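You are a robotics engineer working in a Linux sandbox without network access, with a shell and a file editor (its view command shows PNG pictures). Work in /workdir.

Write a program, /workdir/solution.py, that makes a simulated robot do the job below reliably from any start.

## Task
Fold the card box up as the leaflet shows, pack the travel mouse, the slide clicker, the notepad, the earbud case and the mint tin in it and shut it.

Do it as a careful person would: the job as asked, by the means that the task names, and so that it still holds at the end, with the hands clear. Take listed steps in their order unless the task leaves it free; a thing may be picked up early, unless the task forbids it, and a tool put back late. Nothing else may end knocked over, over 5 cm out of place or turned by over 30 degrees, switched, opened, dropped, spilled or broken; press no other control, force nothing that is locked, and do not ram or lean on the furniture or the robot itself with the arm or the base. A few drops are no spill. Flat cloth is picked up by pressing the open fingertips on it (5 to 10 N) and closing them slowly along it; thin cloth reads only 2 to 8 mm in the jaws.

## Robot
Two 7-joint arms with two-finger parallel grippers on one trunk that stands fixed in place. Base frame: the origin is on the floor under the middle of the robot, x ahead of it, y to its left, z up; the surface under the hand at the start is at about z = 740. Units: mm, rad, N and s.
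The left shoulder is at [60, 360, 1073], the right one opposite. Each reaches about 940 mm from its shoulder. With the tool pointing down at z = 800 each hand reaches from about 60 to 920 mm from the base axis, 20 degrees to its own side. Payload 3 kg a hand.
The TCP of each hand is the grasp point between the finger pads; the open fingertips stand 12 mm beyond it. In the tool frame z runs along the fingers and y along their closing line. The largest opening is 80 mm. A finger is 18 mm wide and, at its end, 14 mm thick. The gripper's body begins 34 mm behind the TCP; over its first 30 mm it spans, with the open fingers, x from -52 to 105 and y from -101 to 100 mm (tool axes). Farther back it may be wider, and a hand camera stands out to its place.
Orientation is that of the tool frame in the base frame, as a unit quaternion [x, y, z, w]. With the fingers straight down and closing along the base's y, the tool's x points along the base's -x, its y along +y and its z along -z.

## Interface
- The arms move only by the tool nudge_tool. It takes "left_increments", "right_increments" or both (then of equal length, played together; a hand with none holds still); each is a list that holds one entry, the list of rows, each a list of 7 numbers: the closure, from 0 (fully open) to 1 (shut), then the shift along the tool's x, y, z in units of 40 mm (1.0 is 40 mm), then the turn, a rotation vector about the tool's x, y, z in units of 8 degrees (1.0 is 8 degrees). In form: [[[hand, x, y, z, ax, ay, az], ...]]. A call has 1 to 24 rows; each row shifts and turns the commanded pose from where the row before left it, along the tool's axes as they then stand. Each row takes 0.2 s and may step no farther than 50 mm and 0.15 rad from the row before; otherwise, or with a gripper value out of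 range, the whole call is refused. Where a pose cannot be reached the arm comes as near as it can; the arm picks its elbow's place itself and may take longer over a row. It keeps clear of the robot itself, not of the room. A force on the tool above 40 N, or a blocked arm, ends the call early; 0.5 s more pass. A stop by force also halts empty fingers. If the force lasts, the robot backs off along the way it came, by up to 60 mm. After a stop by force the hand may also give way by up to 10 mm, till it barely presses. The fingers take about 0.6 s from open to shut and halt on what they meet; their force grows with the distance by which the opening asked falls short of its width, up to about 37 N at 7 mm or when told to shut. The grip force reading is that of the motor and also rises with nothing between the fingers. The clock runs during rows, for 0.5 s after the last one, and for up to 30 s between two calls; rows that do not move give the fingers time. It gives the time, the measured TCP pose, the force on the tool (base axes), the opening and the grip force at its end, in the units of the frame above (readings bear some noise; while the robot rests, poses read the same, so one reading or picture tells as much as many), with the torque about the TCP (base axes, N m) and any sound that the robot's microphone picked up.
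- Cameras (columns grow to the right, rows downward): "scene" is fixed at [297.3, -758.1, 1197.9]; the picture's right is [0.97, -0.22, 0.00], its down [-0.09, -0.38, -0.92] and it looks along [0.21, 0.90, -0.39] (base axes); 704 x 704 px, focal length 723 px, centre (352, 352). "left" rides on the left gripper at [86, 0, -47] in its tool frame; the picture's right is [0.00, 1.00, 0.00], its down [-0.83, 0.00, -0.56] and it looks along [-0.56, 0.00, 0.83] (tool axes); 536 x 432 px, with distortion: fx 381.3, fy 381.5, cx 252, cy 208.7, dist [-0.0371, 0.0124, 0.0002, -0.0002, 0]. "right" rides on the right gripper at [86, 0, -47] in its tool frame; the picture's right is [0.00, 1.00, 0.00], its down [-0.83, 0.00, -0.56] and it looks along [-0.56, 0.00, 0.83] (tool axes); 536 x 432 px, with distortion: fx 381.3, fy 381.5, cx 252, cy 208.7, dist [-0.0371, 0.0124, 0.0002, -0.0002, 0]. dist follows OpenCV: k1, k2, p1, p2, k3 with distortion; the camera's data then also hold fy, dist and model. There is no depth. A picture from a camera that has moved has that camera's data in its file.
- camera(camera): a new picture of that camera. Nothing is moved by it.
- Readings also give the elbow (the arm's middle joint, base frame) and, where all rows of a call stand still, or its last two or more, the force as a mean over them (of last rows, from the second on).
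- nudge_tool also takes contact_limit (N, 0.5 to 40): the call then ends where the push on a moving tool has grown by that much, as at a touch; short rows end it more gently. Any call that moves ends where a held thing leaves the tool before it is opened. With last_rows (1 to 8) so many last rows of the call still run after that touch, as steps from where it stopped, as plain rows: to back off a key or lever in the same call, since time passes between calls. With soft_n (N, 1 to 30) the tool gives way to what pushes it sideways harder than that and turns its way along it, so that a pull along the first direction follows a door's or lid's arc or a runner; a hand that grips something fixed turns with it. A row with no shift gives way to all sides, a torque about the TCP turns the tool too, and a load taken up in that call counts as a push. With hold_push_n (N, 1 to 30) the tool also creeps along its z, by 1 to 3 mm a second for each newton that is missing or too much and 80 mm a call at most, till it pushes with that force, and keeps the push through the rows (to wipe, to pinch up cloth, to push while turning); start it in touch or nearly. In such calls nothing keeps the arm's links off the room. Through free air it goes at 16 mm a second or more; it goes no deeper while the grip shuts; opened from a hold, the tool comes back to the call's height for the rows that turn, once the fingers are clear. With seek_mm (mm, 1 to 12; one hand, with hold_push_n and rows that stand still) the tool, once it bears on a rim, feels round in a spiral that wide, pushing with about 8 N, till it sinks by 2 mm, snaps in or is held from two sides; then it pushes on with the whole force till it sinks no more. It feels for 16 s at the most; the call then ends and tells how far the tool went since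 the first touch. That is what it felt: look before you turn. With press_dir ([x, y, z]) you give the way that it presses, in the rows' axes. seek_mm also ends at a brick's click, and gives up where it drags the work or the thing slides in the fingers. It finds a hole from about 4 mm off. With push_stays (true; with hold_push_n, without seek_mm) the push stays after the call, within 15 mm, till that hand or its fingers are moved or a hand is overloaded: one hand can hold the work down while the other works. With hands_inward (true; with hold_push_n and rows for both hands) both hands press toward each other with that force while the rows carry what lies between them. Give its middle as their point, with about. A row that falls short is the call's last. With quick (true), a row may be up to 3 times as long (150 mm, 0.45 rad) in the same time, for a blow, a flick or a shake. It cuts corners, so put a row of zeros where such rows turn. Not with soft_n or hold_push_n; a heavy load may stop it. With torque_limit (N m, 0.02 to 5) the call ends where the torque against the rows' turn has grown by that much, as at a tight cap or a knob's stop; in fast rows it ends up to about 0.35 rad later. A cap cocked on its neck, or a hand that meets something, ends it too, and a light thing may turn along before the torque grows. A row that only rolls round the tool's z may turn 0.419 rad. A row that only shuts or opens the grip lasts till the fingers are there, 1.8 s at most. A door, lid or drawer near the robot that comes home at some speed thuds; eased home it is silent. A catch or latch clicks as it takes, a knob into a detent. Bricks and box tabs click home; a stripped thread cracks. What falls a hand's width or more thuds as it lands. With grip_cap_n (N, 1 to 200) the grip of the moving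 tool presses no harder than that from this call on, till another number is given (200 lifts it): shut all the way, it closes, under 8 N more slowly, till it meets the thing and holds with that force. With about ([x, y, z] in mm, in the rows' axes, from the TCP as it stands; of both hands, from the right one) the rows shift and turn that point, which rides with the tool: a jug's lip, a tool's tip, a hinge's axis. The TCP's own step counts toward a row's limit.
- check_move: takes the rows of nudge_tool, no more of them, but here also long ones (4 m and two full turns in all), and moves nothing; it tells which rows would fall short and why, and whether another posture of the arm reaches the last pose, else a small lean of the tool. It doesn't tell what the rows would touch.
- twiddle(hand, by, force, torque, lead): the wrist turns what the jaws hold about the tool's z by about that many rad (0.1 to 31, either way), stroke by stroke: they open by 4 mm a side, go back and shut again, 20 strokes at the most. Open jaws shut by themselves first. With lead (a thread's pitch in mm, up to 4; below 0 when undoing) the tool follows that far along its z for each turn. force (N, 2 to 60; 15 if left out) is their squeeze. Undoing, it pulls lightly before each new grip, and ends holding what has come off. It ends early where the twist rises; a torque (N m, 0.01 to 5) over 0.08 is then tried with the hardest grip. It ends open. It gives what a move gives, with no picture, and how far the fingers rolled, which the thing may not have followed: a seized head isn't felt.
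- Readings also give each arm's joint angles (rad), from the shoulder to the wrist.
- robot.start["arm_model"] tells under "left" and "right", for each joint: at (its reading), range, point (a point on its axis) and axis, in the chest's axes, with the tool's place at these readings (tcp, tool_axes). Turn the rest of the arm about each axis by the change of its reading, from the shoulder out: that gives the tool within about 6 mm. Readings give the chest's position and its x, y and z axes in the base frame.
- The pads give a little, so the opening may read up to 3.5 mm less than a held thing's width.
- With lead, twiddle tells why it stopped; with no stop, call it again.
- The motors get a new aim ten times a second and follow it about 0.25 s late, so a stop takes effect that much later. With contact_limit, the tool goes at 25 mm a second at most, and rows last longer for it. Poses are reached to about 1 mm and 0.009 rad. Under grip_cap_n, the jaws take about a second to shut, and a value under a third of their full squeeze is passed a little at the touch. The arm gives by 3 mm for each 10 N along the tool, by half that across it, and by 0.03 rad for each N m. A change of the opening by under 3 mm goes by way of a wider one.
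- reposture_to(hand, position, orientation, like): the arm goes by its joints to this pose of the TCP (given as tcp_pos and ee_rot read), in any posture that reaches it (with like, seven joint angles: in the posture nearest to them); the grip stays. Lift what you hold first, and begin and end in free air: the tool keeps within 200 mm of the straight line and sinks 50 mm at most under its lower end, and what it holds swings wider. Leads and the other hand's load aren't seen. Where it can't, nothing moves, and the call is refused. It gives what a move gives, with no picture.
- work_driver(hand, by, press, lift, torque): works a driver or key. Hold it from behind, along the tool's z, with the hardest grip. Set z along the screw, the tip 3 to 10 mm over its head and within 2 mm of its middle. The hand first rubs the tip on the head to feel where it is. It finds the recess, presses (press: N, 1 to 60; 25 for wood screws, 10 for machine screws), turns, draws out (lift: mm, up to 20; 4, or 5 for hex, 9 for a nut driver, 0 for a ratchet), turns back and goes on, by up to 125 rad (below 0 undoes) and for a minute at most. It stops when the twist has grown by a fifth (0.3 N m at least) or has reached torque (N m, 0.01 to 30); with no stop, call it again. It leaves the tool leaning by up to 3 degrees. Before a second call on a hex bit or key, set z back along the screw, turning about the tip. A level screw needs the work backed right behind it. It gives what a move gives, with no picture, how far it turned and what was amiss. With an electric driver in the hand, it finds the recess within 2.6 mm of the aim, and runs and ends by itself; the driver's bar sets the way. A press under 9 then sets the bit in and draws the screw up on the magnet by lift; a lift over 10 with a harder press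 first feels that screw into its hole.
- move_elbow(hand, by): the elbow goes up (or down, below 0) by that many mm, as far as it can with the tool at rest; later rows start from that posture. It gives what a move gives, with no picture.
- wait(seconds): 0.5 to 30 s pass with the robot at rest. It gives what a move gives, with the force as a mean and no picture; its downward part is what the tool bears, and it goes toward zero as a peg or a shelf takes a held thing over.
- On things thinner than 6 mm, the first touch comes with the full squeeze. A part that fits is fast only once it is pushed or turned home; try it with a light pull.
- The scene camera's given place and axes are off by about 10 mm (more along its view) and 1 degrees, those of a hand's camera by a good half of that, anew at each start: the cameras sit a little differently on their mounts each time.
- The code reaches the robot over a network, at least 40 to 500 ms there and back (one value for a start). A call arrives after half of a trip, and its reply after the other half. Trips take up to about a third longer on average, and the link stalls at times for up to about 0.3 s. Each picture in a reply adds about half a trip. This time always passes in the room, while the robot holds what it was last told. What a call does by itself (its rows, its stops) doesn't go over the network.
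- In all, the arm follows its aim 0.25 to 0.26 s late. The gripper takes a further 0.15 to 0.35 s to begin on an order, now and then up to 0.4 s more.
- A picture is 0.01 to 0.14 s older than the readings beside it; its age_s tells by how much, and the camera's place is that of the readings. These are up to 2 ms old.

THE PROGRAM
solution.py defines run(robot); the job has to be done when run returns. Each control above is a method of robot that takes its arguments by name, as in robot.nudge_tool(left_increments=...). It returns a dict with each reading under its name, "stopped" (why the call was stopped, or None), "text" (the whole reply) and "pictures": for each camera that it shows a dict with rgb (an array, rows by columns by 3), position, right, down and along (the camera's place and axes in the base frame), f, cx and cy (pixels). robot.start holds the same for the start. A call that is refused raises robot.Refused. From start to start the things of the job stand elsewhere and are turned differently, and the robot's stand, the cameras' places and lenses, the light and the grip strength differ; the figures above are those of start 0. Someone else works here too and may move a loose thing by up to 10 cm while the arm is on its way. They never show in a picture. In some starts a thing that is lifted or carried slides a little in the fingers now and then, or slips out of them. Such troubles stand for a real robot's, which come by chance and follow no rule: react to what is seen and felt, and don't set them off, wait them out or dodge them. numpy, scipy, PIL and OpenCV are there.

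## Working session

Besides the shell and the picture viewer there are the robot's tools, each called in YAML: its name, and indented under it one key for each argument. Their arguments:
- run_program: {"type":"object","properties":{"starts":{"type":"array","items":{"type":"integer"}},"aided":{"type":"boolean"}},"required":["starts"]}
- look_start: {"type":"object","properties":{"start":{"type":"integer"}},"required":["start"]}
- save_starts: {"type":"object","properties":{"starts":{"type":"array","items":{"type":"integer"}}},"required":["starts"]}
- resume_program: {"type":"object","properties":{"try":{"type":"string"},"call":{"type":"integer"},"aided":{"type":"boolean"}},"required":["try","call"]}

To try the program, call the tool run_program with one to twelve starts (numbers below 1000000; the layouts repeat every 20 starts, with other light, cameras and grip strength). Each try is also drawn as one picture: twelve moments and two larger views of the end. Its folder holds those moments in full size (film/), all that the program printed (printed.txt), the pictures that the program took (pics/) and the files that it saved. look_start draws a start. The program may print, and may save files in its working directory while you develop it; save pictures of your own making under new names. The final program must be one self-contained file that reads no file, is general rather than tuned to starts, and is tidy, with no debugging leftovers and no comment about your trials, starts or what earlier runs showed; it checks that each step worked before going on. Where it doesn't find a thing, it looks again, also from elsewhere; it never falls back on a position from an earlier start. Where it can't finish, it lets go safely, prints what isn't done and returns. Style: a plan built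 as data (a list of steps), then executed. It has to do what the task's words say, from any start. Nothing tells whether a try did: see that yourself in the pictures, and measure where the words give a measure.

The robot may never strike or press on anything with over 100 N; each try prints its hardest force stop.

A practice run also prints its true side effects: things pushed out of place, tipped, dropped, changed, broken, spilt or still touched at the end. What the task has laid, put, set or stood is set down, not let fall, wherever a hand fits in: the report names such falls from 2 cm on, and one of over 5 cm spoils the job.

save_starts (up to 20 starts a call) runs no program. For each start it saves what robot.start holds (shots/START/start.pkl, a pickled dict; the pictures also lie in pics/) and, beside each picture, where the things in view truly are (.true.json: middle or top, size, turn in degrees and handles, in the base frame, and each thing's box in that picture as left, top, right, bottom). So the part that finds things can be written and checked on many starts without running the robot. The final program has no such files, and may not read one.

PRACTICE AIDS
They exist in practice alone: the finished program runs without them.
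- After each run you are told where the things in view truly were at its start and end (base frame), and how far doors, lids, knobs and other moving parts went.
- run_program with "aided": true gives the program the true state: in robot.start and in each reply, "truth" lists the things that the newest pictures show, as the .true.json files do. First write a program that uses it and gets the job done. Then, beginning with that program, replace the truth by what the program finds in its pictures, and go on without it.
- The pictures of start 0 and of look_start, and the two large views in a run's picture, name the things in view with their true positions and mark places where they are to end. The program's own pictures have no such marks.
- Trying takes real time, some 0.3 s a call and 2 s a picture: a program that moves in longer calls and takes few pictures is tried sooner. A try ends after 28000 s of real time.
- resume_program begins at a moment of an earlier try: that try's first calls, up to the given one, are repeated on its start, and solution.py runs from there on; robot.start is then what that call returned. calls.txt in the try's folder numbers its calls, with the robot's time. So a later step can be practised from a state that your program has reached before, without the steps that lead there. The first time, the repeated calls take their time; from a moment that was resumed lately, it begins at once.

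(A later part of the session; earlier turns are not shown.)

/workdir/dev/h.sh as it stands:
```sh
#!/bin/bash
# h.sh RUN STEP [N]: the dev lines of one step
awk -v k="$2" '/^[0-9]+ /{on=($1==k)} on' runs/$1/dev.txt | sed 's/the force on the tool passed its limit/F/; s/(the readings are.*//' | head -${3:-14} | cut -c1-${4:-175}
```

run_program:
  starts: [44,48,50,51,53,54,57,58,60,61,62,66]
  aided: true

```text
start 44: the program ran to its end; ended at 1327 s after 697 calls; force stops 2, the hardest at 40 N; side effects: none; picture: runs/084_start44/film.png
truly, at the start (base frame, mm): card box middle [561.0, 140.0, 741.0], turned 10.0 degrees; travel mouse middle [594.0, -280.0, 754.0], turned -89.0 degrees; card box inside top [560.0, 141.0, 743.0], turned 10.0 degrees; slide clicker middle [479.0, -246.0, 749.0], turned -133.0 degrees; notepad middle [767.0, -244.0, 750.0], turned -78.0 degrees; earbud case middle [742.0, -151.0, 751.0], turned 31.0 degrees; mint tin middle [600.0, -126.0, 749.0], turned 99.0 degrees; blue bag roll middle [505.0, -425.0, 822.0], turned -90.0 degrees; black bag roll middle [600.0, -425.0, 822.0], turned -90.0 degrees; green bag roll middle [695.0, -425.0, 822.0], turned -90.0 degrees; card box right side middle [680.0, 162.0, 741.0], turned to 0.0 degrees (shut 90.0, open 0.0); rod middle [600.0, -513.0, 760.0], turned -90.0 degrees; card box front wall middle [580.0, 35.0, 741.0], turned to -0.0 degrees (shut 90.0, open 0.0); card box back wall middle [542.0, 244.0, 741.0], turned to -0.0 degrees (shut 90.0, open 0.0); card box wall top middle [585.0, 8.0, 741.0], turned to -0.0 degrees (shut 90.0, open 0.0); card box right front ear middle [699.0, 56.0, 741.0], turned to -0.0 degrees (shut 90.0, open 0.0)
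truly, at the end (base frame, mm): card box middle [513.0, 50.0, 741.0], turned 0.0 degrees; blue bag roll middle [505.0, -425.0, 822.0], turned -90.0 degrees; black bag roll middle [600.0, -425.0, 822.0], turned -90.0 degrees; card box wall top middle [513.0, -28.0, 791.0], turned to 89.3 degrees (shut 90.0, open 0.0); card box front wall middle [513.0, -32.0, 766.0], turned to 89.5 degrees (shut 90.0, open 0.0); card box inner wall middle [513.0, -25.0, 766.0], turned to 91.3 degrees (shut 90.0, open 0.0); card box lid flap middle [513.0, -21.0, 770.0], turned to 85.6 degrees (shut 90.0, open 0.0); green bag roll middle [695.0, -425.0, 822.0], turned -90.0 degrees; card box left side middle [416.0, 50.0, 766.0], turned to 89.3 degrees (shut 90.0, open 0.0); card box left lid wing middle [422.0, 54.0, 772.0], turned to 93.4 degrees (shut 90.0, open 0.0); rod middle [600.0, -513.0, 760.0], turned -90.0 degrees; card box lid middle [513.0, 57.0, 790.0], turned to 92.6 degrees (shut 90.0, open 0.0); rod middle [600.0, -553.0, 760.0], turned -90.0 degrees; rod rest middle [600.0, -555.0, 751.0], turned 0.0 degrees
truly, parts that move: card box right side turns from 90 (shut) to 0 (open) degrees: 0 at the start, 0 to 145.6 on the way, 89.3 at the end; card box front wall turns from 90 (shut) to 0 (open) degrees: -0 at the start, -2.3 to 91.6 on the way, 89.5 at the end; card box back wall turns from 90 (shut) to 0 (open) degrees: -0 at the start, -2.3 to 90.5 on the way, 87.4 at the end; card box wall top turns from 90 (shut) to 0 (open) degrees: -0 at the start, -0.1 to 89.3 on the way, 89.3 at the end; card box right front ear turns from 90 (shut) to 0 (open) degrees: -0 at the start, -21.2 to 148.3 on the way, 89.6 at the end; card box right back ear turns from 90 (shut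) to 0 (open) degrees: 0 at the start, -21.5 to 148.5 on the way, 89.4 at the end; card box left side turns from 90 (shut) to 0 (open) degrees: 0 at the start, 0 to 142.1 on the way, 89.3 at the end; card box inner wall turns from 90 (shut) to 0 (open) degrees: 0 at the start, 0 to 123.6 on the way, 91.3 at the end
UNDONE [] step 23 hitches [14, 14, 17, 18, 19]

start 48: the program ran to its end; ended at 1485 s after 701 calls; force stops 0; side effects: none; picture: runs/084_start48/film.png
truly, at the start (base frame, mm): card box middle [492.0, 181.0, 741.0], turned -15.0 degrees; travel mouse middle [500.0, -95.0, 754.0], turned 150.0 degrees; card box inside top [493.0, 183.0, 743.0], turned -15.0 degrees; slide clicker middle [500.0, -222.0, 749.0], turned 95.0 degrees; notepad middle [641.0, -249.0, 750.0], turned -172.0 degrees; earbud case middle [691.0, -174.0, 751.0], turned 160.0 degrees; mint tin middle [647.0, -69.0, 749.0], turned 6.0 degrees; black bag roll middle [550.0, -325.0, 822.0], turned -90.0 degrees; blue bag roll middle [455.0, -325.0, 822.0], turned -90.0 degrees; green bag roll middle [645.0, -325.0, 822.0], turned -90.0 degrees; card box right side middle [609.0, 151.0, 741.0], turned to 0.0 degrees (shut 90.0, open 0.0); card box right back ear middle [636.0, 253.0, 741.0], turned to 0.0 degrees (shut 90.0, open 0.0); card box back wall middle [519.0, 284.0, 741.0], turned to -0.0 degrees (shut 90.0, open 0.0); card box right front ear middle [582.0, 47.0, 741.0], turned to -0.0 degrees (shut 90.0, open 0.0); box leaflet middle [809.0, 270.0, 873.0], turned -93.0 degrees; card box front wall middle [465.0, 79.0, 741.0], turned to -0.0 degrees (shut 90.0, open 0.0)
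truly, at the end (base frame, mm): card box middle [462.0, 103.0, 741.0], turned 0.0 degrees; blue bag roll middle [455.0, -325.0, 822.0], turned -90.0 degrees; black bag roll middle [550.0, -325.0, 822.0], turned -90.0 degrees; green bag roll middle [645.0, -325.0, 822.0], turned -90.0 degrees; rod middle [550.0, -413.0, 760.0], turned -90.0 degrees; rod middle [550.0, -453.0, 760.0], turned -90.0 degrees; rod rest middle [550.0, -455.0, 751.0], turned 0.0 degrees; rod middle [550.0, -493.0, 760.0], turned -90.0 degrees; card box wall top middle [462.0, 24.0, 791.0], turned to 88.4 degrees (shut 90.0, open 0.0); card box front wall middle [462.0, 21.0, 766.0], turned to 89.5 degrees (shut 90.0, open 0.0); card box inner wall middle [462.0, 28.0, 767.0], turned to 92.0 degrees (shut 90.0, open 0.0); card box back wall middle [463.0, 185.0, 766.0], turned to 88.0 degrees (shut 90.0, open 0.0); card box lid middle [462.0, 109.0, 790.0], turned to 92.0 degrees (shut 90.0, open 0.0)
truly, parts that move: card box right side turns from 90 (shut) to 0 (open) degrees: 0 at the start, 0 to 144.5 on the way, 89.2 at the end; card box right back ear turns from 90 (shut) to 0 (open) degrees: 0 at the start, -18.8 to 146.6 on the way, 89.4 at the end; card box back wall turns from 90 (shut) to 0 (open) degrees: -0 at the start, -1.1 to 90.6 on the way, 88 at the end; card box right front ear turns from 90 (shut) to 0 (open) degrees: -0 at the start, -18.5 to 149.1 on the way, 89.6 at the end; card box front wall turns from 90 (shut) to 0 (open) degrees: -0 at the start, -1 to 90.7 on the way, 89.5 at the end; card box wall top turns from 90 (shut) to 0 (open) degrees: -0 at the start, -0.1 to 88.5 on the way, 88.4 at the end; card box right lid wing turns from 90 (shut) to 0 (open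) degrees: 0 at the start, 0 to 156.6 on the way, 92 at the end; card box lid turns from 90 (shut) to 0 (open) degrees: 0 at the start, -3.4 to 92 on the way, 92 at the end
UNDONE [] step 23 hitches [19, 19, 20, 21]

start 50: the program ran to its end; ended at 1792 s after 842 calls; force stops 1, the hardest at 40 N; side effects: none; picture: runs/084_start50/film.png
truly, at the start (base frame, mm): card box middle [549.0, 168.0, 741.0], turned 8.0 degrees; travel mouse middle [509.0, -123.0, 754.0], turned 71.0 degrees; card box inside top [548.0, 170.0, 743.0], turned 8.0 degrees; slide clicker middle [582.0, -250.0, 749.0], turned 136.0 degrees; notepad middle [680.0, -200.0, 750.0], turned -14.0 degrees; earbud case middle [647.0, -71.0, 751.0], turned 41.0 degrees; mint tin middle [770.0, -204.0, 749.0], turned 34.0 degrees; blue bag roll middle [505.0, -375.0, 822.0], turned -90.0 degrees; black bag roll middle [600.0, -375.0, 822.0], turned -90.0 degrees; green bag roll middle [695.0, -375.0, 822.0], turned -90.0 degrees; card box right side middle [668.0, 185.0, 741.0], turned to 0.0 degrees (shut 90.0, open 0.0); card box right front ear middle [684.0, 79.0, 741.0], turned to -0.0 degrees (shut 90.0, open 0.0); rod middle [600.0, -463.0, 760.0], turned -90.0 degrees; card box front wall middle [564.0, 63.0, 741.0], turned to -0.0 degrees (shut 90.0, open 0.0); card box right back ear middle [653.0, 290.0, 741.0], turned to 0.0 degrees (shut 90.0, open 0.0); box leaflet middle [876.0, 134.0, 873.0], turned -86.0 degrees
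truly, at the end (base frame, mm): card box middle [511.0, 110.0, 741.0], turned 0.0 degrees; travel mouse middle [444.0, 97.0, 757.0], turned 10.0 degrees; card box inside top [511.0, 112.0, 743.0], turned 0.0 degrees; slide clicker middle [568.0, 112.0, 759.0], turned -87.0 degrees; notepad middle [680.0, -200.0, 750.0], turned -14.0 degrees; earbud case middle [647.0, -71.0, 751.0], turned 41.0 degrees; mint tin middle [770.0, -204.0, 749.0], turned 34.0 degrees; card box lid flap middle [511.0, 346.0, 892.0], turned to 48.5 degrees (shut 90.0, open 0.0); blue bag roll middle [505.0, -375.0, 822.0], turned -90.0 degrees; card box left lid wing middle [419.0, 278.0, 839.0], turned to 89.5 degrees (shut 90.0, open 0.0); black bag roll middle [600.0, -375.0, 822.0], turned -90.0 degrees; card box lid middle [511.0, 288.0, 823.0], turned to -0.6 degrees (shut 90.0, open 0.0); card box right lid wing middle [603.0, 278.0, 839.0], turned to 90.1 degrees (shut 90.0, open 0.0); green bag roll middle [695.0, -375.0, 822.0], turned -90.0 degrees; rod middle [600.0, -463.0, 760.0], turned -90.0 degrees; card box wall top middle [510.0, 32.0, 791.0], turned to 83.0 degrees (shut 90.0, open 0.0)
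truly, parts that move: card box right side turns from 90 (shut) to 0 (open) degrees: 0 at the start, 0 to 145.8 on the way, 88.9 at the end; card box right front ear turns from 90 (shut) to 0 (open) degrees: -0 at the start, -21.8 to 148.6 on the way, 89.6 at the end; card box front wall turns from 90 (shut) to 0 (open) degrees: -0 at the start, -1.3 to 91 on the way, 89.4 at the end; card box right back ear turns from 90 (shut) to 0 (open) degrees: 0 at the start, -22.1 to 146.5 on the way, 85 at the end; card box wall top turns from 90 (shut) to 0 (open) degrees: -0 at the start, -0.2 to 89.3 on the way, 83 at the end; card box back wall turns from 90 (shut) to 0 (open) degrees: -0 at the start, -2.3 to 42 on the way, 40.7 at the end; card box inner wall turns from 90 (shut) to 0 (open) degrees: 0 at the start, 0 to 122.2 on the way, 96.1 at the end; card box left side turns from 90 (shut) to 0 (open) degrees: 0 at the start, 0 to 143.1 on the way, 88.9 at the end
UNDONE ['pack the slide clicker'] step 18 hitches [17, 18, 18, 18, 18, 18, 18, 18]

start 51: the program ran to its end; ended at 1464 s after 730 calls; force stops 0; side effects: left earbuds was dropped, not set down; earbud case was let fall 6 cm into its place; picture: runs/084_start51/film.png
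truly, at the start (base frame, mm): card box middle [546.0, 91.0, 741.0], turned -22.0 degrees; travel mouse middle [514.0, -208.0, 754.0], turned 92.0 degrees; card box inside top [546.0, 93.0, 743.0], turned -22.0 degrees; slide clicker middle [704.0, -172.0, 749.0], turned 70.0 degrees; notepad middle [488.0, -303.0, 750.0], turned 145.0 degrees; earbud case middle [655.0, -278.0, 751.0], turned -31.0 degrees; mint tin middle [767.0, -359.0, 749.0], turned 153.0 degrees; blue bag roll middle [505.0, -475.0, 822.0], turned -90.0 degrees; black bag roll middle [600.0, -475.0, 822.0], turned -90.0 degrees; green bag roll middle [695.0, -475.0, 822.0], turned -90.0 degrees; card box right back ear middle [698.0, 144.0, 741.0], turned to 0.0 degrees (shut 90.0, open 0.0); card box back wall middle [586.0, 190.0, 741.0], turned to -0.0 degrees (shut 90.0, open 0.0); card box right lid wing middle [728.0, 244.0, 741.0], turned to 0.0 degrees (shut 90.0, open 0.0); card box lid middle [624.0, 283.0, 741.0], turned to 0.0 degrees (shut 90.0, open 0.0); rod middle [600.0, -563.0, 760.0], turned -90.0 degrees; card box right side middle [658.0, 46.0, 741.0], turned to 0.0 degrees (shut 90.0, open 0.0)
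truly, at the end (base frame, mm): card box middle [510.0, -2.0, 741.0], turned 0.0 degrees; travel mouse middle [453.0, -11.0, 757.0], turned -180.0 degrees; blue bag roll middle [505.0, -475.0, 822.0], turned -90.0 degrees; card box wall top middle [510.0, -81.0, 791.0], turned to 88.4 degrees (shut 90.0, open 0.0); card box front wall middle [510.0, -84.0, 766.0], turned to 89.5 degrees (shut 90.0, open 0.0); card box lid flap middle [510.0, -73.0, 770.0], turned to 85.7 degrees (shut 90.0, open 0.0); card box inner wall middle [510.0, -78.0, 767.0], turned to 92.2 degrees (shut 90.0, open 0.0); black bag roll middle [600.0, -475.0, 822.0], turned -90.0 degrees; card box left lid wing middle [417.0, 2.0, 772.0], turned to 88.7 degrees (shut 90.0, open 0.0); card box left side middle [413.0, -2.0, 766.0], turned to 89.2 degrees (shut 90.0, open 0.0); card box lid middle [510.0, 5.0, 790.0], turned to 92.6 degrees (shut 90.0, open 0.0); green bag roll middle [695.0, -475.0, 822.0], turned -90.0 degrees; card box right side middle [607.0, -2.0, 766.0], turned to 89.2 degrees (shut 90.0, open 0.0); rod middle [600.0, -563.0, 760.0], turned -90.0 degrees; card box back wall middle [510.0, 80.0, 766.0], turned to 87.4 degrees (shut 90.0, open 0.0)
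truly, parts that move: card box right back ear turns from 90 (shut) to 0 (open) degrees: 0 at the start, -18.7 to 147.6 on the way, 89.4 at the end; card box back wall turns from 90 (shut) to 0 (open) degrees: -0 at the start, -3 to 90.5 on the way, 87.4 at the end; card box right lid wing turns from 90 (shut) to 0 (open) degrees: 0 at the start, 0 to 151.1 on the way, 88.3 at the end; card box lid turns from 90 (shut) to 0 (open) degrees: 0 at the start, -3.3 to 92.6 on the way, 92.6 at the end; card box right side turns from 90 (shut) to 0 (open) degrees: 0 at the start, 0 to 144.5 on the way, 89.2 at the end; card box left back ear turns from 90 (shut) to 0 (open) degrees: 0 at the start, -7.3 to 147.4 on the way, 89.4 at the end; card box lid flap turns from 90 (shut) to 0 (open) degrees: 0 at the start, 0 to 103.8 on the way, 85.7 at the end; card box left lid wing turns from 90 (shut) to 0 (open) degrees: 0 at the start, 0 to 151.4 on the way, 88.7 at the end
UNDONE [] step 23 hitches [1, 2, 18, 20, 21]

start 53: the program ran to its end; ended at 1408 s after 694 calls; force stops 0; side effects: left earbuds was dropped, not set down; earbud case was let fall 5 cm into its place; picture: runs/084_start53/film.png
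truly, at the start (base frame, mm): card box middle [496.0, 119.0, 741.0], turned 9.0 degrees; travel mouse middle [451.0, -145.0, 754.0], turned 162.0 degrees; card box inside top [496.0, 121.0, 743.0], turned 9.0 degrees; slide clicker middle [652.0, -142.0, 749.0], turned 141.0 degrees; notepad middle [425.0, -290.0, 750.0], turned -103.0 degrees; earbud case middle [611.0, -246.0, 751.0], turned 17.0 degrees; mint tin middle [754.0, -143.0, 749.0], turned 5.0 degrees; black bag roll middle [550.0, -375.0, 822.0], turned -90.0 degrees; blue bag roll middle [455.0, -375.0, 822.0], turned -90.0 degrees; card box right side middle [616.0, 138.0, 741.0], turned to 0.0 degrees (shut 90.0, open 0.0); box leaflet middle [820.0, 150.0, 873.0], turned -92.0 degrees; green bag roll middle [645.0, -375.0, 822.0], turned -90.0 degrees; card box right back ear middle [599.0, 243.0, 741.0], turned to 0.0 degrees (shut 90.0, open 0.0); card box right front ear middle [633.0, 32.0, 741.0], turned to -0.0 degrees (shut 90.0, open 0.0); card box back wall middle [480.0, 224.0, 741.0], turned to -0.0 degrees (shut 90.0, open 0.0); card box front wall middle [513.0, 14.0, 741.0], turned to -0.0 degrees (shut 90.0, open 0.0)
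truly, at the end (base frame, mm): card box middle [460.0, 49.0, 741.0], turned -2.0 degrees; blue bag roll middle [455.0, -375.0, 822.0], turned -90.0 degrees; black bag roll middle [550.0, -375.0, 822.0], turned -90.0 degrees; green bag roll middle [645.0, -375.0, 822.0], turned -90.0 degrees; card box wall top middle [458.0, -29.0, 791.0], turned to 89.2 degrees (shut 90.0, open 0.0); card box front wall middle [458.0, -32.0, 766.0], turned to 89.5 degrees (shut 90.0, open 0.0); card box lid flap middle [458.0, -21.0, 771.0], turned to 85.9 degrees (shut 90.0, open 0.0); card box inner wall middle [458.0, -26.0, 766.0], turned to 91.3 degrees (shut 90.0, open 0.0); rod middle [550.0, -463.0, 760.0], turned -90.0 degrees; rod middle [550.0, -503.0, 760.0], turned -90.0 degrees; rod rest middle [550.0, -505.0, 751.0], turned 0.0 degrees; card box lid middle [460.0, 57.0, 791.0], turned to 92.4 degrees (shut 90.0, open 0.0); rod middle [550.0, -543.0, 760.0], turned -90.0 degrees; card box left lid wing middle [367.0, 56.0, 772.0], turned to 87.7 degrees (shut 90.0, open 0.0); card box left side middle [363.0, 52.0, 766.0], turned to 89.2 degrees (shut 90.0, open 0.0); card box right side middle [557.0, 47.0, 766.0], turned to 89.2 degrees (shut 90.0, open 0.0)
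truly, parts that move: card box right side turns from 90 (shut) to 0 (open) degrees: 0 at the start, 0 to 146.4 on the way, 89.2 at the end; card box right back ear turns from 90 (shut) to 0 (open) degrees: 0 at the start, -23.5 to 148.5 on the way, 89.4 at the end; card box right front ear turns from 90 (shut) to 0 (open) degrees: -0 at the start, -23.1 to 148.5 on the way, 89.6 at the end; card box back wall turns from 90 (shut) to 0 (open) degrees: -0 at the start, -1 to 90.5 on the way, 87.4 at the end; card box front wall turns from 90 (shut) to 0 (open) degrees: -0 at the start, -1.2 to 93.9 on the way, 89.5 at the end; card box wall top turns from 90 (shut) to 0 (open) degrees: -0 at the start, -0.1 to 89.2 on the way, 89.2 at the end; card box right lid wing turns from 90 (shut) to 0 (open) degrees: 0 at the start, 0 to 151.2 on the way, 88 at the end; card box inner wall turns from 90 (shut) to 0 (open) degrees: 0 at the start, 0 to 123.2 on the way, 91.3 at the end
UNDONE [] step 23 hitches [17, 18, 19, 20]

start 54: the program ran to its end; ended at 1587 s after 790 calls; force stops 0; side effects: none; picture: runs/084_start54/film.png
truly, at the start (base frame, mm): card box middle [583.0, 60.0, 741.0], turned 7.0 degrees; travel mouse middle [521.0, -212.0, 754.0], turned -141.0 degrees; card box inside top [582.0, 62.0, 743.0], turned 7.0 degrees; slide clicker middle [639.0, -374.0, 749.0], turned 56.0 degrees; notepad middle [619.0, -259.0, 750.0], turned 112.0 degrees; earbud case middle [711.0, -278.0, 751.0], turned -41.0 degrees; mint tin middle [721.0, -149.0, 749.0], turned -3.0 degrees; blue bag roll middle [555.0, -475.0, 822.0], turned -90.0 degrees; black bag roll middle [650.0, -475.0, 822.0], turned -90.0 degrees; card box left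 side middle [462.0, 45.0, 741.0], turned to 0.0 degrees (shut 90.0, open 0.0); card box left back ear middle [449.0, 150.0, 741.0], turned to 0.0 degrees (shut 90.0, open 0.0); green bag roll middle [745.0, -475.0, 822.0], turned -90.0 degrees; card box left front ear middle [476.0, -61.0, 741.0], turned to -0.0 degrees (shut 90.0, open 0.0); card box back wall middle [569.0, 166.0, 741.0], turned to -0.0 degrees (shut 90.0, open 0.0); card box left lid wing middle [446.0, 255.0, 741.0], turned to 0.0 degrees (shut 90.0, open 0.0); card box front wall middle [596.0, -45.0, 741.0], turned to -0.0 degrees (shut 90.0, open 0.0)
truly, at the end (base frame, mm): card box middle [560.0, 16.0, 741.0], turned -1.0 degrees; travel mouse middle [498.0, 2.0, 757.0], turned -179.0 degrees; blue bag roll middle [555.0, -475.0, 822.0], turned -90.0 degrees; card box wall top middle [559.0, -63.0, 791.0], turned to 89.0 degrees (shut 90.0, open 0.0); card box front wall middle [559.0, -66.0, 766.0], turned to 89.5 degrees (shut 90.0, open 0.0); card box lid flap middle [559.0, -55.0, 772.0], turned to 86.3 degrees (shut 90.0, open 0.0); card box inner wall middle [559.0, -60.0, 767.0], turned to 91.6 degrees (shut 90.0, open 0.0); black bag roll middle [650.0, -475.0, 822.0], turned -90.0 degrees; card box left lid wing middle [467.0, 21.0, 773.0], turned to 87.7 degrees (shut 90.0, open 0.0); card box left side middle [463.0, 17.0, 766.0], turned to 89.2 degrees (shut 90.0, open 0.0); card box lid middle [560.0, 23.0, 791.0], turned to 91.9 degrees (shut 90.0, open 0.0)
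truly, parts that move: card box left side turns from 90 (shut) to 0 (open) degrees: 0 at the start, 0 to 140.4 on the way, 89.2 at the end; card box left back ear turns from 90 (shut) to 0 (open) degrees: 0 at the start, -0.3 to 149.1 on the way, 89.4 at the end; card box left front ear turns from 90 (shut) to 0 (open) degrees: -0 at the start, -8.9 to 150.3 on the way, 89.6 at the end; card box back wall turns from 90 (shut) to 0 (open) degrees: -0 at the start, -3.6 to 90.5 on the way, 87.3 at the end; card box left lid wing turns from 90 (shut) to 0 (open) degrees: 0 at the start, 0 to 149.1 on the way, 87.7 at the end; card box front wall turns from 90 (shut) to 0 (open) degrees: -0 at the start, -1.7 to 91.7 on the way, 89.5 at the end; card box wall top turns from 90 (shut) to 0 (open) degrees: -0 at the start, -0.1 to 89 on the way, 89 at the end; card box inner wall turns from 90 (shut) to 0 (open) degrees: 0 at the start, 0 to 122.3 on the way, 91.6 at the end
UNDONE [] step 23 hitches [1, 17, 17, 18, 21]

start 57: the program ran to its end; ended at 2005 s after 1110 calls; force stops 0; side effects: left clicker was dropped, not set down; slide clicker was let fall 6 cm into its place; picture: runs/084_start57/film.png
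truly, at the start (base frame, mm): card box middle [457.0, 159.0, 741.0], turned -7.0 degrees; travel mouse middle [429.0, -83.0, 754.0], turned -99.0 degrees; card box inside top [457.0, 161.0, 743.0], turned -7.0 degrees; slide clicker middle [423.0, -185.0, 749.0], turned -140.0 degrees; notepad middle [569.0, -290.0, 750.0], turned -67.0 degrees; earbud case middle [399.0, -297.0, 751.0], turned -124.0 degrees; mint tin middle [581.0, -71.0, 749.0], turned 57.0 degrees; black bag roll middle [500.0, -375.0, 822.0], turned -90.0 degrees; green bag roll middle [595.0, -375.0, 822.0], turned -90.0 degrees; blue bag roll middle [405.0, -375.0, 822.0], turned -90.0 degrees; rod middle [500.0, -464.0, 760.0], turned -90.0 degrees; card box right side middle [578.0, 145.0, 741.0], turned to 0.0 degrees (shut 90.0, open 0.0); rod middle [500.0, -504.0, 760.0], turned -90.0 degrees; box leaflet middle [766.0, 181.0, 873.0], turned -89.0 degrees; card box right front ear middle [565.0, 38.0, 741.0], turned to -0.0 degrees (shut 90.0, open 0.0); rod rest middle [500.0, -505.0, 751.0], turned 0.0 degrees
truly, at the end (base frame, mm): card box middle [411.0, 112.0, 741.0], turned 0.0 degrees; travel mouse middle [381.0, 99.0, 757.0], turned -180.0 degrees; card box inside top [411.0, 114.0, 743.0], turned 0.0 degrees; slide clicker middle [380.0, 167.0, 752.0], turned -90.0 degrees; notepad middle [467.0, 161.0, 753.0], turned 0.0 degrees; earbud case middle [466.0, 90.0, 754.0], turned 0.0 degrees; mint tin middle [581.0, -65.0, 749.0], turned 62.0 degrees; card box lid flap middle [410.0, 355.0, 884.0], turned to 48.6 degrees (shut 90.0, open 0.0); blue bag roll middle [405.0, -375.0, 822.0], turned -90.0 degrees; black bag roll middle [500.0, -375.0, 822.0], turned -90.0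 degrees; green bag roll middle [595.0, -375.0, 822.0], turned -90.0 degrees; card box lid middle [411.0, 293.0, 818.0], turned to -0.4 degrees (shut 90.0, open 0.0); card box right lid wing middle [503.0, 285.0, 835.0], turned to 88.8 degrees (shut 90.0, open 0.0); card box left lid wing middle [318.0, 284.0, 835.0], turned to 87.0 degrees (shut 90.0, open 0.0); rod middle [500.0, -464.0, 760.0], turned -90.0 degrees; rod middle [500.0, -504.0, 760.0], turned -90.0 degrees
truly, parts that move: card box right side turns from 90 (shut) to 0 (open) degrees: 0 at the start, 0 to 145.9 on the way, 89 at the end; card box right front ear turns from 90 (shut) to 0 (open) degrees: -0 at the start, -22 to 149.4 on the way, 89.6 at the end; card box right back ear turns from 90 (shut) to 0 (open) degrees: 0 at the start, -22.3 to 148.2 on the way, 84.7 at the end; card box front wall turns from 90 (shut) to 0 (open) degrees: -0 at the start, -1.6 to 91.8 on the way, 89.5 at the end; card box wall top turns from 90 (shut) to 0 (open) degrees: -0 at the start, -0.2 to 86.5 on the way, 81.6 at the end; card box back wall turns from 90 (shut) to 0 (open) degrees: -0 at the start, -3.1 to 42.5 on the way, 37.7 at the end; card box inner wall turns from 90 (shut) to 0 (open) degrees: -0 at the start, -0 to 124.6 on the way, 97.5 at the end; card box left side turns from 90 (shut) to 0 (open) degrees: 0 at the start, 0 to 146.6 on the way, 88.9 at the end
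UNDONE ['pack the mint tin'] step 21 hitches [17, 17, 18, 20, 20, 20, 20, 20, 20, 21, 21, 21, 21, 21, 21, 21]

start 58: the program ran to its end; ended at 1611 s after 843 calls; force stops 1, the hardest at 40 N; side effects: none; picture: runs/084_start58/film.png
truly, at the start (base frame, mm): card box middle [594.0, 66.0, 741.0], turned 23.0 degrees; travel mouse middle [533.0, -205.0, 754.0], turned 46.0 degrees; card box inside top [593.0, 68.0, 743.0], turned 23.0 degrees; slide clicker middle [564.0, -334.0, 749.0], turned 49.0 degrees; notepad middle [777.0, -332.0, 750.0], turned -76.0 degrees; earbud case middle [697.0, -255.0, 751.0], turned -102.0 degrees; mint tin middle [780.0, -240.0, 749.0], turned 33.0 degrees; black bag roll middle [600.0, -475.0, 822.0], turned -90.0 degrees; blue bag roll middle [505.0, -475.0, 822.0], turned -90.0 degrees; card box right back ear middle [663.0, 211.0, 741.0], turned to 0.0 degrees (shut 90.0, open 0.0); card box right side middle [705.0, 114.0, 741.0], turned to 0.0 degrees (shut 90.0, open 0.0); green bag roll middle [695.0, -475.0, 822.0], turned -90.0 degrees; card box back wall middle [552.0, 164.0, 741.0], turned to 0.0 degrees (shut 90.0, open 0.0); card box right lid wing middle [613.0, 303.0, 741.0], turned to 0.0 degrees (shut 90.0, open 0.0); box leaflet middle [879.0, 79.0, 873.0], turned -91.0 degrees; card box lid middle [512.0, 257.0, 741.0], turned to 0.0 degrees (shut 90.0, open 0.0)
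truly, at the end (base frame, mm): card box middle [514.0, -20.0, 741.0], turned 0.0 degrees; travel mouse middle [456.0, -33.0, 757.0], turned 0.0 degrees; card box inside top [514.0, -19.0, 743.0], turned 0.0 degrees; slide clicker middle [558.0, 17.0, 759.0], turned -87.0 degrees; notepad middle [777.0, -332.0, 750.0], turned -76.0 degrees; earbud case middle [697.0, -255.0, 751.0], turned -102.0 degrees; mint tin middle [780.0, -240.0, 749.0], turned 33.0 degrees; blue bag roll middle [505.0, -475.0, 822.0], turned -90.0 degrees; card box wall top middle [514.0, -99.0, 791.0], turned to 81.6 degrees (shut 90.0, open 0.0); card box left front ear middle [446.0, -99.0, 767.0], turned to 89.6 degrees (shut 90.0, open 0.0); card box front wall middle [514.0, -102.0, 766.0], turned to 89.5 degrees (shut 90.0, open 0.0); card box inner wall middle [514.0, -95.0, 767.0], turned to 97.5 degrees (shut 90.0, open 0.0); card box lid flap middle [515.0, 214.0, 894.0], turned to 48.5 degrees (shut 90.0, open 0.0); black bag roll middle [600.0, -475.0, 822.0], turned -90.0 degrees; card box left side middle [417.0, -20.0, 766.0], turned to 88.9 degrees (shut 90.0, open 0.0); green bag roll middle [695.0, -475.0, 822.0], turned -90.0 degrees
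truly, parts that move: card box right back ear turns from 90 (shut) to 0 (open) degrees: 0 at the start, -21.8 to 148.7 on the way, 85 at the end; card box right side turns from 90 (shut) to 0 (open) degrees: 0 at the start, 0 to 145.8 on the way, 88.9 at the end; card box back wall turns from 90 (shut) to 0 (open) degrees: 0 at the start, -1.3 to 42.4 on the way, 41.2 at the end; card box right lid wing turns from 90 (shut) to 0 (open) degrees: 0 at the start, 0 to 154.6 on the way, 90.5 at the end; card box lid turns from 90 (shut) to 0 (open) degrees: 0 at the start, -3.6 to 12.3 on the way, -0.3 at the end; card box right front ear turns from 90 (shut) to 0 (open) degrees: -0 at the start, -21.5 to 149.4 on the way, 89.6 at the end; card box front wall turns from 90 (shut) to 0 (open) degrees: -0 at the start, -1.9 to 91.5 on the way, 89.5 at the end; card box left back ear turns from 90 (shut) to 0 (open) degrees: 0 at the start, -3.4 to 148.5 on the way, 85 at the end
UNDONE ['pack the slide clicker'] step 18 hitches [1, 18, 18, 18, 18, 18, 18, 18]

start 60: the program ran to its end; ended at 917 s after 453 calls; force stops 3, the hardest at 46 N; side effects: none; picture: runs/084_start60/film.png
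truly, at the start (base frame, mm): card box middle [408.0, 200.0, 741.0], turned 5.0 degrees; travel mouse middle [330.0, -77.0, 754.0], turned -62.0 degrees; card box inside top [407.0, 201.0, 743.0], turned 5.0 degrees; slide clicker middle [443.0, -216.0, 749.0], turned 157.0 degrees; notepad middle [320.0, -202.0, 750.0], turned -15.0 degrees; earbud case middle [676.0, -76.0, 751.0], turned 56.0 degrees; mint tin middle [521.0, -29.0, 749.0], turned 162.0 degrees; box leaflet middle [702.0, 209.0, 873.0], turned -81.0 degrees; card box right back ear middle [520.0, 315.0, 741.0], turned to 0.0 degrees (shut 90.0, open 0.0); card box right side middle [528.0, 209.0, 741.0], turned to 0.0 degrees (shut 90.0, open 0.0); black bag roll middle [450.0, -325.0, 822.0], turned -90.0 degrees; green bag roll middle [545.0, -325.0, 822.0], turned -90.0 degrees; blue bag roll middle [355.0, -325.0, 822.0], turned -90.0 degrees; card box right lid wing middle [501.0, 418.0, 741.0], turned to 0.0 degrees (shut 90.0, open 0.0); card box right front ear middle [537.0, 102.0, 741.0], turned to -0.0 degrees (shut 90.0, open 0.0); card box back wall middle [399.0, 306.0, 741.0], turned to -0.0 degrees (shut 90.0, open 0.0)
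truly, at the end (base frame, mm): card box middle [372.0, 250.0, 742.0], turned 0.0 degrees; travel mouse middle [330.0, -77.0, 754.0], turned -62.0 degrees; card box inside top [372.0, 251.0, 743.0], turned 0.0 degrees; slide clicker middle [443.0, -216.0, 749.0], turned 157.0 degrees; notepad middle [320.0, -202.0, 750.0], turned -15.0 degrees; earbud case middle [676.0, -76.0, 751.0], turned 56.0 degrees; mint tin middle [521.0, -29.0, 749.0], turned 162.0 degrees; blue bag roll middle [355.0, -325.0, 822.0], turned -90.0 degrees; black bag roll middle [450.0, -325.0, 822.0], turned -90.0 degrees; green bag roll middle [545.0, -325.0, 822.0], turned -90.0 degrees; card box lid flap middle [369.0, 553.0, 742.0], turned to 0.3 degrees (shut 90.0, open 0.0); card box lid middle [370.0, 457.0, 741.0], turned to 0.0 degrees (shut 90.0, open 0.0); card box right lid wing middle [481.0, 461.0, 742.0], turned to 1.0 degrees (shut 90.0, open 0.0); rod middle [450.0, -414.0, 760.0], turned -90.0 degrees; card box right back ear middle [442.0, 331.0, 768.0], turned to 83.7 degrees (shut 90.0, open 0.0); card box left lid wing middle [259.0, 459.0, 742.0], turned to 0.5 degrees (shut 90.0, open 0.0)
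truly, parts that move: card box right back ear turns from 90 (shut) to 0 (open) degrees: 0 at the start, -26.3 to 149 on the way, 83.7 at the end; card box right side turns from 90 (shut) to 0 (open) degrees: 0 at the start, 0 to 147.4 on the way, 82.4 at the end; card box right lid wing turns from 90 (shut) to 0 (open) degrees: 0 at the start, 0 to 1.2 on the way, 1 at the end; card box right front ear turns from 90 (shut) to 0 (open) degrees: -0 at the start, -26 to 148.3 on the way, 84.7 at the end; card box back wall turns from 90 (shut) to 0 (open) degrees: -0 at the start, -1.6 to 3.7 on the way, -0 at the end; card box lid turns from 90 (shut) to 0 (open) degrees: 0 at the start, 0 to 3.7 on the way, 0 at the end; card box left side turns from 90 (shut) to 0 (open) degrees: 0 at the start, 0 to 143.4 on the way, 84 at the end; card box front wall turns from 90 (shut) to 0 (open) degrees: -0 at the start, -0.6 to 90.7 on the way, 51.2 at the end
UNDONE ['roll the inner wall in'] step 10 hitches [10, 10, 10, 10, 10, 10, 10]

start 61: the program ran to its end; ended at 1517 s after 746 calls; force stops 0; side effects: left earbuds was dropped, not set down; earbud case was let fall 6 cm into its place; picture: runs/084_start61/film.png
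truly, at the start (base frame, mm): card box middle [503.0, 71.0, 741.0], turned -2.0 degrees; travel mouse middle [437.0, -222.0, 754.0], turned 96.0 degrees; card box inside top [503.0, 72.0, 743.0], turned -2.0 degrees; slide clicker middle [481.0, -319.0, 749.0], turned -73.0 degrees; notepad middle [589.0, -280.0, 750.0], turned -7.0 degrees; earbud case middle [548.0, -168.0, 751.0], turned 71.0 degrees; mint tin middle [671.0, -349.0, 749.0], turned -72.0 degrees; box leaflet middle [785.0, -15.0, 873.0], turned -90.0 degrees; card box right side middle [624.0, 66.0, 741.0], turned to 0.0 degrees (shut 90.0, open 0.0); card box right back ear middle [628.0, 172.0, 741.0], turned to 0.0 degrees (shut 90.0, open 0.0); green bag roll middle [595.0, -475.0, 822.0], turned -90.0 degrees; black bag roll middle [500.0, -475.0, 822.0], turned -90.0 degrees; blue bag roll middle [405.0, -475.0, 822.0], turned -90.0 degrees; card box right front ear middle [620.0, -41.0, 741.0], turned to -0.0 degrees (shut 90.0, open 0.0); card box right lid wing middle [622.0, 277.0, 741.0], turned to 0.0 degrees (shut 90.0, open 0.0); card box back wall middle [507.0, 177.0, 741.0], turned to -0.0 degrees (shut 90.0, open 0.0)
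truly, at the end (base frame, mm): card box middle [412.0, 8.0, 741.0], turned 0.0 degrees; blue bag roll middle [405.0, -475.0, 822.0], turned -90.0 degrees; black bag roll middle [500.0, -475.0, 822.0], turned -90.0 degrees; card box wall top middle [411.0, -70.0, 791.0], turned to 89.4 degrees (shut 90.0, open 0.0); card box front wall middle [411.0, -73.0, 766.0], turned to 89.5 degrees (shut 90.0, open 0.0); card box inner wall middle [411.0, -67.0, 766.0], turned to 91.1 degrees (shut 90.0, open 0.0); card box lid flap middle [411.0, -62.0, 769.0], turned to 85.1 degrees (shut 90.0, open 0.0); green bag roll middle [595.0, -475.0, 822.0], turned -90.0 degrees; card box lid middle [412.0, 16.0, 790.0], turned to 93.1 degrees (shut 90.0, open 0.0); card box left lid wing middle [320.0, 13.0, 771.0], turned to 89.7 degrees (shut 90.0, open 0.0); card box left side middle [315.0, 9.0, 766.0], turned to 89.3 degrees (shut 90.0, open 0.0); card box right side middle [509.0, 8.0, 766.0], turned to 89.3 degrees (shut 90.0, open 0.0); rod middle [500.0, -564.0, 760.0], turned -90.0 degrees; rod middle [500.0, -604.0, 760.0], turned -90.0 degrees; card box back wall middle [412.0, 91.0, 766.0], turned to 87.4 degrees (shut 90.0, open 0.0); rod rest middle [500.0, -605.0, 751.0], turned 0.0 degrees
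truly, parts that move: card box right side turns from 90 (shut) to 0 (open) degrees: 0 at the start, 0 to 147.5 on the way, 89.3 at the end; card box right back ear turns from 90 (shut) to 0 (open) degrees: 0 at the start, -26.7 to 148.1 on the way, 89.4 at the end; card box right front ear turns from 90 (shut) to 0 (open) degrees: -0 at the start, -26.3 to 149.1 on the way, 89.6 at the end; card box right lid wing turns from 90 (shut) to 0 (open) degrees: 0 at the start, 0 to 151.4 on the way, 88.4 at the end; card box back wall turns from 90 (shut) to 0 (open) degrees: -0 at the start, -1.3 to 90.5 on the way, 87.4 at the end; card box lid turns from 90 (shut) to 0 (open) degrees: 0 at the start, -3.4 to 93.2 on the way, 93.1 at the end; card box front wall turns from 90 (shut) to 0 (open) degrees: -0 at the start, -0.5 to 90.7 on the way, 89.5 at the end; card box wall top turns from 90 (shut) to 0 (open) degrees: -0 at the start, -0.2 to 89.4 on the way, 89.4 at the end
UNDONE [] step 23 hitches [1, 18, 19, 20, 21]

start 62: the program ran to its end; ended at 1478 s after 701 calls; force stops 0; side effects: slide clicker was let fall 4 cm into its place; picture: runs/084_start62/film.png
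truly, at the start (base frame, mm): card box middle [589.0, 266.0, 741.0], turned -25.0 degrees; travel mouse middle [456.0, -19.0, 754.0], turned 1.0 degrees; card box inside top [590.0, 268.0, 743.0], turned -25.0 degrees; slide clicker middle [491.0, -183.0, 749.0], turned 109.0 degrees; notepad middle [629.0, -151.0, 750.0], turned -101.0 degrees; earbud case middle [726.0, -125.0, 751.0], turned -173.0 degrees; mint tin middle [665.0, -5.0, 749.0], turned 152.0 degrees; black bag roll middle [600.0, -275.0, 822.0], turned -90.0 degrees; green bag roll middle [695.0, -275.0, 822.0], turned -90.0 degrees; blue bag roll middle [505.0, -275.0, 822.0], turned -90.0 degrees; card box back wall middle [634.0, 363.0, 741.0], turned to -0.0 degrees (shut 90.0, open 0.0); card box left back ear middle [524.0, 413.0, 741.0], turned to 0.0 degrees (shut 90.0, open 0.0); card box left side middle [479.0, 317.0, 741.0], turned to 0.0 degrees (shut 90.0, open 0.0); card box lid middle [676.0, 454.0, 741.0], turned to 0.0 degrees (shut 90.0, open 0.0); card box left lid wing middle [577.0, 504.0, 741.0], turned to 0.0 degrees (shut 90.0, open 0.0); card box front wall middle [544.0, 170.0, 741.0], turned to -0.0 degrees (shut 90.0, open 0.0)
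truly, at the end (base frame, mm): card box middle [510.0, 168.0, 741.0], turned 0.0 degrees; travel mouse middle [452.0, 160.0, 757.0], turned 1.0 degrees; card box inside top [510.0, 170.0, 743.0], turned 0.0 degrees; slide clicker middle [535.0, 113.0, 752.0], turned 90.0 degrees; notepad middle [629.0, -151.0, 750.0], turned -101.0 degrees; earbud case middle [726.0, -125.0, 751.0], turned -173.0 degrees; mint tin middle [665.0, -5.0, 749.0], turned 152.0 degrees; card box lid flap middle [509.0, 398.0, 898.0], turned to 48.8 degrees (shut 90.0, open 0.0); blue bag roll middle [505.0, -275.0, 822.0], turned -90.0 degrees; card box left lid wing middle [416.0, 332.0, 842.0], turned to 87.4 degrees (shut 90.0, open 0.0); card box lid middle [509.0, 343.0, 826.0], turned to 0.1 degrees (shut 90.0, open 0.0); black bag roll middle [600.0, -275.0, 822.0], turned -90.0 degrees; card box right lid wing middle [601.0, 333.0, 842.0], turned to 90.8 degrees (shut 90.0, open 0.0); rod middle [581.0, -381.0, 760.0], turned -90.0 degrees; rod middle [578.0, -423.0, 760.0], turned -90.0 degrees; green bag roll middle [695.0, -275.0, 822.0], turned -90.0 degrees
truly, parts that move: card box back wall turns from 90 (shut) to 0 (open) degrees: -0 at the start, -2 to 42.6 on the way, 42.5 at the end; card box left back ear turns from 90 (shut) to 0 (open) degrees: 0 at the start, -0.5 to 148.5 on the way, 85.4 at the end; card box left side turns from 90 (shut) to 0 (open) degrees: 0 at the start, 0 to 141.5 on the way, 89 at the end; card box lid turns from 90 (shut) to 0 (open) degrees: 0 at the start, -3.6 to 12.4 on the way, 0.1 at the end; card box left lid wing turns from 90 (shut) to 0 (open) degrees: 0 at the start, 0 to 148.7 on the way, 87.4 at the end; card box front wall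 turns from 90 (shut) to 0 (open) degrees: -0 at the start, -1.1 to 90.8 on the way, 89.5 at the end; card box right back ear turns from 90 (shut) to 0 (open) degrees: 0 at the start, -20.7 to 148.7 on the way, 85.5 at the end; card box right side turns from 90 (shut) to 0 (open) degrees: 0 at the start, 0 to 145.3 on the way, 89 at the end
UNDONE ['pack the slide clicker'] step 18 hitches [1, 2, 18, 18, 18, 18, 18, 18, 18]

start 66: the program ran to its end; ended at 1621 s after 869 calls; force stops 2, the hardest at 40 N; side effects: none; picture: runs/084_start66/film.png
truly, at the start (base frame, mm): card box middle [469.0, 188.0, 741.0], turned -5.0 degrees; travel mouse middle [541.0, -193.0, 754.0], turned 93.0 degrees; card box inside top [470.0, 190.0, 743.0], turned -5.0 degrees; slide clicker middle [371.0, -218.0, 749.0], turned 165.0 degrees; notepad middle [664.0, -99.0, 750.0], turned -86.0 degrees; earbud case middle [319.0, -42.0, 751.0], turned 59.0 degrees; mint tin middle [422.0, -87.0, 749.0], turned 124.0 degrees; green bag roll middle [545.0, -325.0, 822.0], turned -90.0 degrees; box leaflet middle [714.0, 194.0, 873.0], turned -93.0 degrees; black bag roll middle [450.0, -325.0, 822.0], turned -90.0 degrees; card box right back ear middle [599.0, 283.0, 741.0], turned to 0.0 degrees (shut 90.0, open 0.0); card box right side middle [590.0, 178.0, 741.0], turned to 0.0 degrees (shut 90.0, open 0.0); card box back wall middle [478.0, 294.0, 741.0], turned to -0.0 degrees (shut 90.0, open 0.0); blue bag roll middle [355.0, -325.0, 822.0], turned -90.0 degrees; card box right lid wing middle [597.0, 388.0, 741.0], turned to 0.0 degrees (shut 90.0, open 0.0); card box right front ear middle [581.0, 71.0, 741.0], turned to -0.0 degrees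 (shut 90.0, open 0.0)
truly, at the end (base frame, mm): card box middle [400.0, 134.0, 741.0], turned -1.0 degrees; blue bag roll middle [355.0, -325.0, 822.0], turned -90.0 degrees; black bag roll middle [450.0, -325.0, 822.0], turned -90.0 degrees; green bag roll middle [545.0, -325.0, 822.0], turned -90.0 degrees; rod middle [450.0, -414.0, 760.0], turned -90.0 degrees; rod middle [450.0, -454.0, 760.0], turned -90.0 degrees; rod rest middle [450.0, -455.0, 751.0], turned 0.0 degrees; rod middle [450.0, -494.0, 760.0], turned -90.0 degrees; card box back wall middle [402.0, 217.0, 766.0], turned to 87.4 degrees (shut 90.0, open 0.0); card box wall top middle [399.0, 56.0, 791.0], turned to 88.5 degrees (shut 90.0, open 0.0); card box inner wall middle [399.0, 59.0, 767.0], turned to 92.0 degrees (shut 90.0, open 0.0); card box lid middle [400.0, 141.0, 791.0], turned to 92.3 degrees (shut 90.0, open 0.0)
truly, parts that move: card box right back ear turns from 90 (shut) to 0 (open) degrees: 0 at the start, -26.6 to 148.4 on the way, 89.4 at the end; card box right side turns from 90 (shut) to 0 (open) degrees: 0 at the start, 0 to 147.5 on the way, 89.2 at the end; card box back wall turns from 90 (shut) to 0 (open) degrees: -0 at the start, -0.9 to 90.5 on the way, 87.4 at the end; card box right lid wing turns from 90 (shut) to 0 (open) degrees: 0 at the start, 0 to 152.5 on the way, 89.3 at the end; card box right front ear turns from 90 (shut) to 0 (open) degrees: -0 at the start, -26.3 to 148.1 on the way, 89.6 at the end; card box lid turns from 90 (shut) to 0 (open) degrees: 0 at the start, -3.6 to 92.3 on the way, 92.3 at the end; card box left back ear turns from 90 (shut) to 0 (open) degrees: 0 at the start, -10.9 to 148.3 on the way, 89.4 at the end; card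 box left side turns from 90 (shut) to 0 (open) degrees: 0 at the start, 0 to 148.1 on the way, 89.2 at the end
UNDONE [] step 23 hitches [10, 17, 18, 19, 20]
```

```bash
cd /workdir && for s in 50 58 62; do echo "== $s"; dev/h.sh 084_start$s 18 200 190 | grep -vE "^(    \. |18 pack|  see#)" | head -16; done
```

```text
== 50
  thing#56 slide clicker  1.00 moved [0.4 0.5 0.1] err [0.5 1.8] tilt 0 z 749.0
  DROP slide clicker [ 10.1 -67.5]
HITCH 487 [('pack', 1737), ('carry_low', 1593), ('take', 1988)]
pack the slide clicker: dropped for the test
  thing#58 slide clicker FAILED 0.26 moved [0. 0. 0.] err [ -5.7 -20.2] tilt 90 z 759.0 in box [  9.8 -67.7]
  tumbled#59 True 0.83 tilt 89 [284.4   3.4  -0.1  91.2] true [ 15.5 -47.5  18.9] yaw -82.0 tilt 90 z [ 3. 35.] err [-0.1  1.   0.6] call 504
  topple
  tumbled#63 True 0.95 tilt 86 [284.7   1.8  -0.1  86. ] true [16.4  0.5 18.9] yaw -84.0 tilt 90 z [ 3. 35.] err [ 0.4  0.4 -0.8] call 516
  topple
  tumbled#67 True 0.95 tilt 86 [292.7   1.6  -0.5 -94. ] true [-6.7 44.4 18.9] yaw -90.0 tilt 90 z [ 3. 35.] err [ 0.7  0.1 -0.8] call 528
  topple
  tumbled#71 True 0.90 tilt 88 [291.9   1.   -1.6  88.1] true [18.4  2.5 18.9] yaw -84.0 tilt 90 z [ 3. 35.] err [ 0.6  1.  -1. ] call 540
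  topple
HITCH 544 [('pack', 1731), ('lay_flat', 1698)]
pack the slide clicker: the slide clicker does not lie flat
  thing#76 slide clicker FAILED 0.19 moved [0. 0. 0.] err [ 13.1 -22.3] tilt 90 z 759.0 in box [ 5.5 31.3]
== 58
  thing#47 slide clicker  1.00 moved [ 1.  -0.4 -0.1] err [-0.1 -0.8] tilt 0 z 749.0
  DROP slide clicker [  8.  -71.5]
HITCH 471 [('pack', 1737), ('carry_low', 1593), ('take', 1988)]
pack the slide clicker: dropped for the test
  thing#50 slide clicker FAILED 0.38 moved [0. 0. 0.] err [ -3.9 -10.7] tilt 90 z 759.0 in box [  8.  -71.5]
  tumbled#51 True 0.74 tilt 84 [ 89.1   0.8   0.9 -83.5] true [ 11.7 -60.8  18.9] yaw -87.0 tilt 90 z [ 3. 35.] err [-1.  -0.7 -1.2] call 495
  topple
  tumbled#55 True 0.95 tilt 86 [ 88.    1.5  -0.9 -94.3] true [ 37.1 -17.4  18.9] yaw -86.0 tilt 90 z [ 3. 35.] err [-0.1  1.2 -0.7] call 510
  topple
  tumbled#59 True 0.95 tilt 85 [88.2 -0.8  1.  85.2] true [36.3 32.6 18.9] yaw -87.0 tilt 90 z [ 3. 35.] err [ 0.3  1.2 -2.8] call 522
  topple
  tumbled#63 True 0.97 tilt 88 [87.2 -1.9 -0.3 92.2] true [ 37.  -14.4  18.9] yaw -86.0 tilt 90 z [ 3. 35.] err [-0.1 -0.5 -4.6] call 534
  topple
HITCH 538 [('pack', 1731), ('lay_flat', 1698)]
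pack the slide clicker: the slide clicker does not lie flat
  thing#69 slide clicker  0.61 moved [-0.1 24.4  5.2] err [-0.2  0.9] tilt 90 z 759.0 in box [36.2 34.5]
== 62
  drawn clear slide clicker [49.8 41.8]
  thing#46 slide clicker  1.00 moved [ 1.  -1.4 -0.1] err [ 0.3 -1.4] tilt 0 z 749.0
  DROP slide clicker [ -7.8 -53.5]
HITCH 474 [('pack', 1737), ('carry_low', 1593), ('take', 1988)]
pack the slide clicker: dropped for the test
   ! 482 view_from:802  (row 11: the arm is stretched; short by 12.0 mm and 0.017 rad)
  thing#48 slide clicker  0.93 moved [  1.5  -2.4 -13.9] err [-0.7 -2.1] tilt 18 z 764.0 in box [ -6.7 -56.2]
  tumbled#49 True 0.84 tilt 21 [ 91.6   0.7  11.5 -17. ] true [ -5.9 -54.1  23.9] yaw 91.0 tilt 18 z [ 3. 45.] err [ 0.5 -0.4 -2.5] call 491
  topple
  tumbled#53 False 0.96 tilt 0 [90.3  0.2  0.   0. ] true [ 26.1 -56.1  11.9] yaw 90.0 tilt 0 z [ 3. 21.] err [ 0.5 -1.1 -2.8] call 504
  drawn clear slide clicker [-34.5 -28.9]
  thing#64 slide clicker FAILED 0.18 moved [0. 0. 0.] err [  19.5 -531.2] tilt 0 z 752.0
HITCH 528 [('pack', 1733), ('pick_up', 1539)]
pack the slide clicker: the slide clicker is not seen under the hand
   ! 535 view_from:802  (row 11: the arm is stretched; short by 8.0 mm and 0.017 rad)
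  tumbled#67 False 0.51 tilt 87 [89.8 12.3  0.  93.3] true [ 24.8 -57.   11.9] yaw 90.0 tilt 0 z [ 3. 21.] err [  26.6 -632.4   16.7] call 545
```

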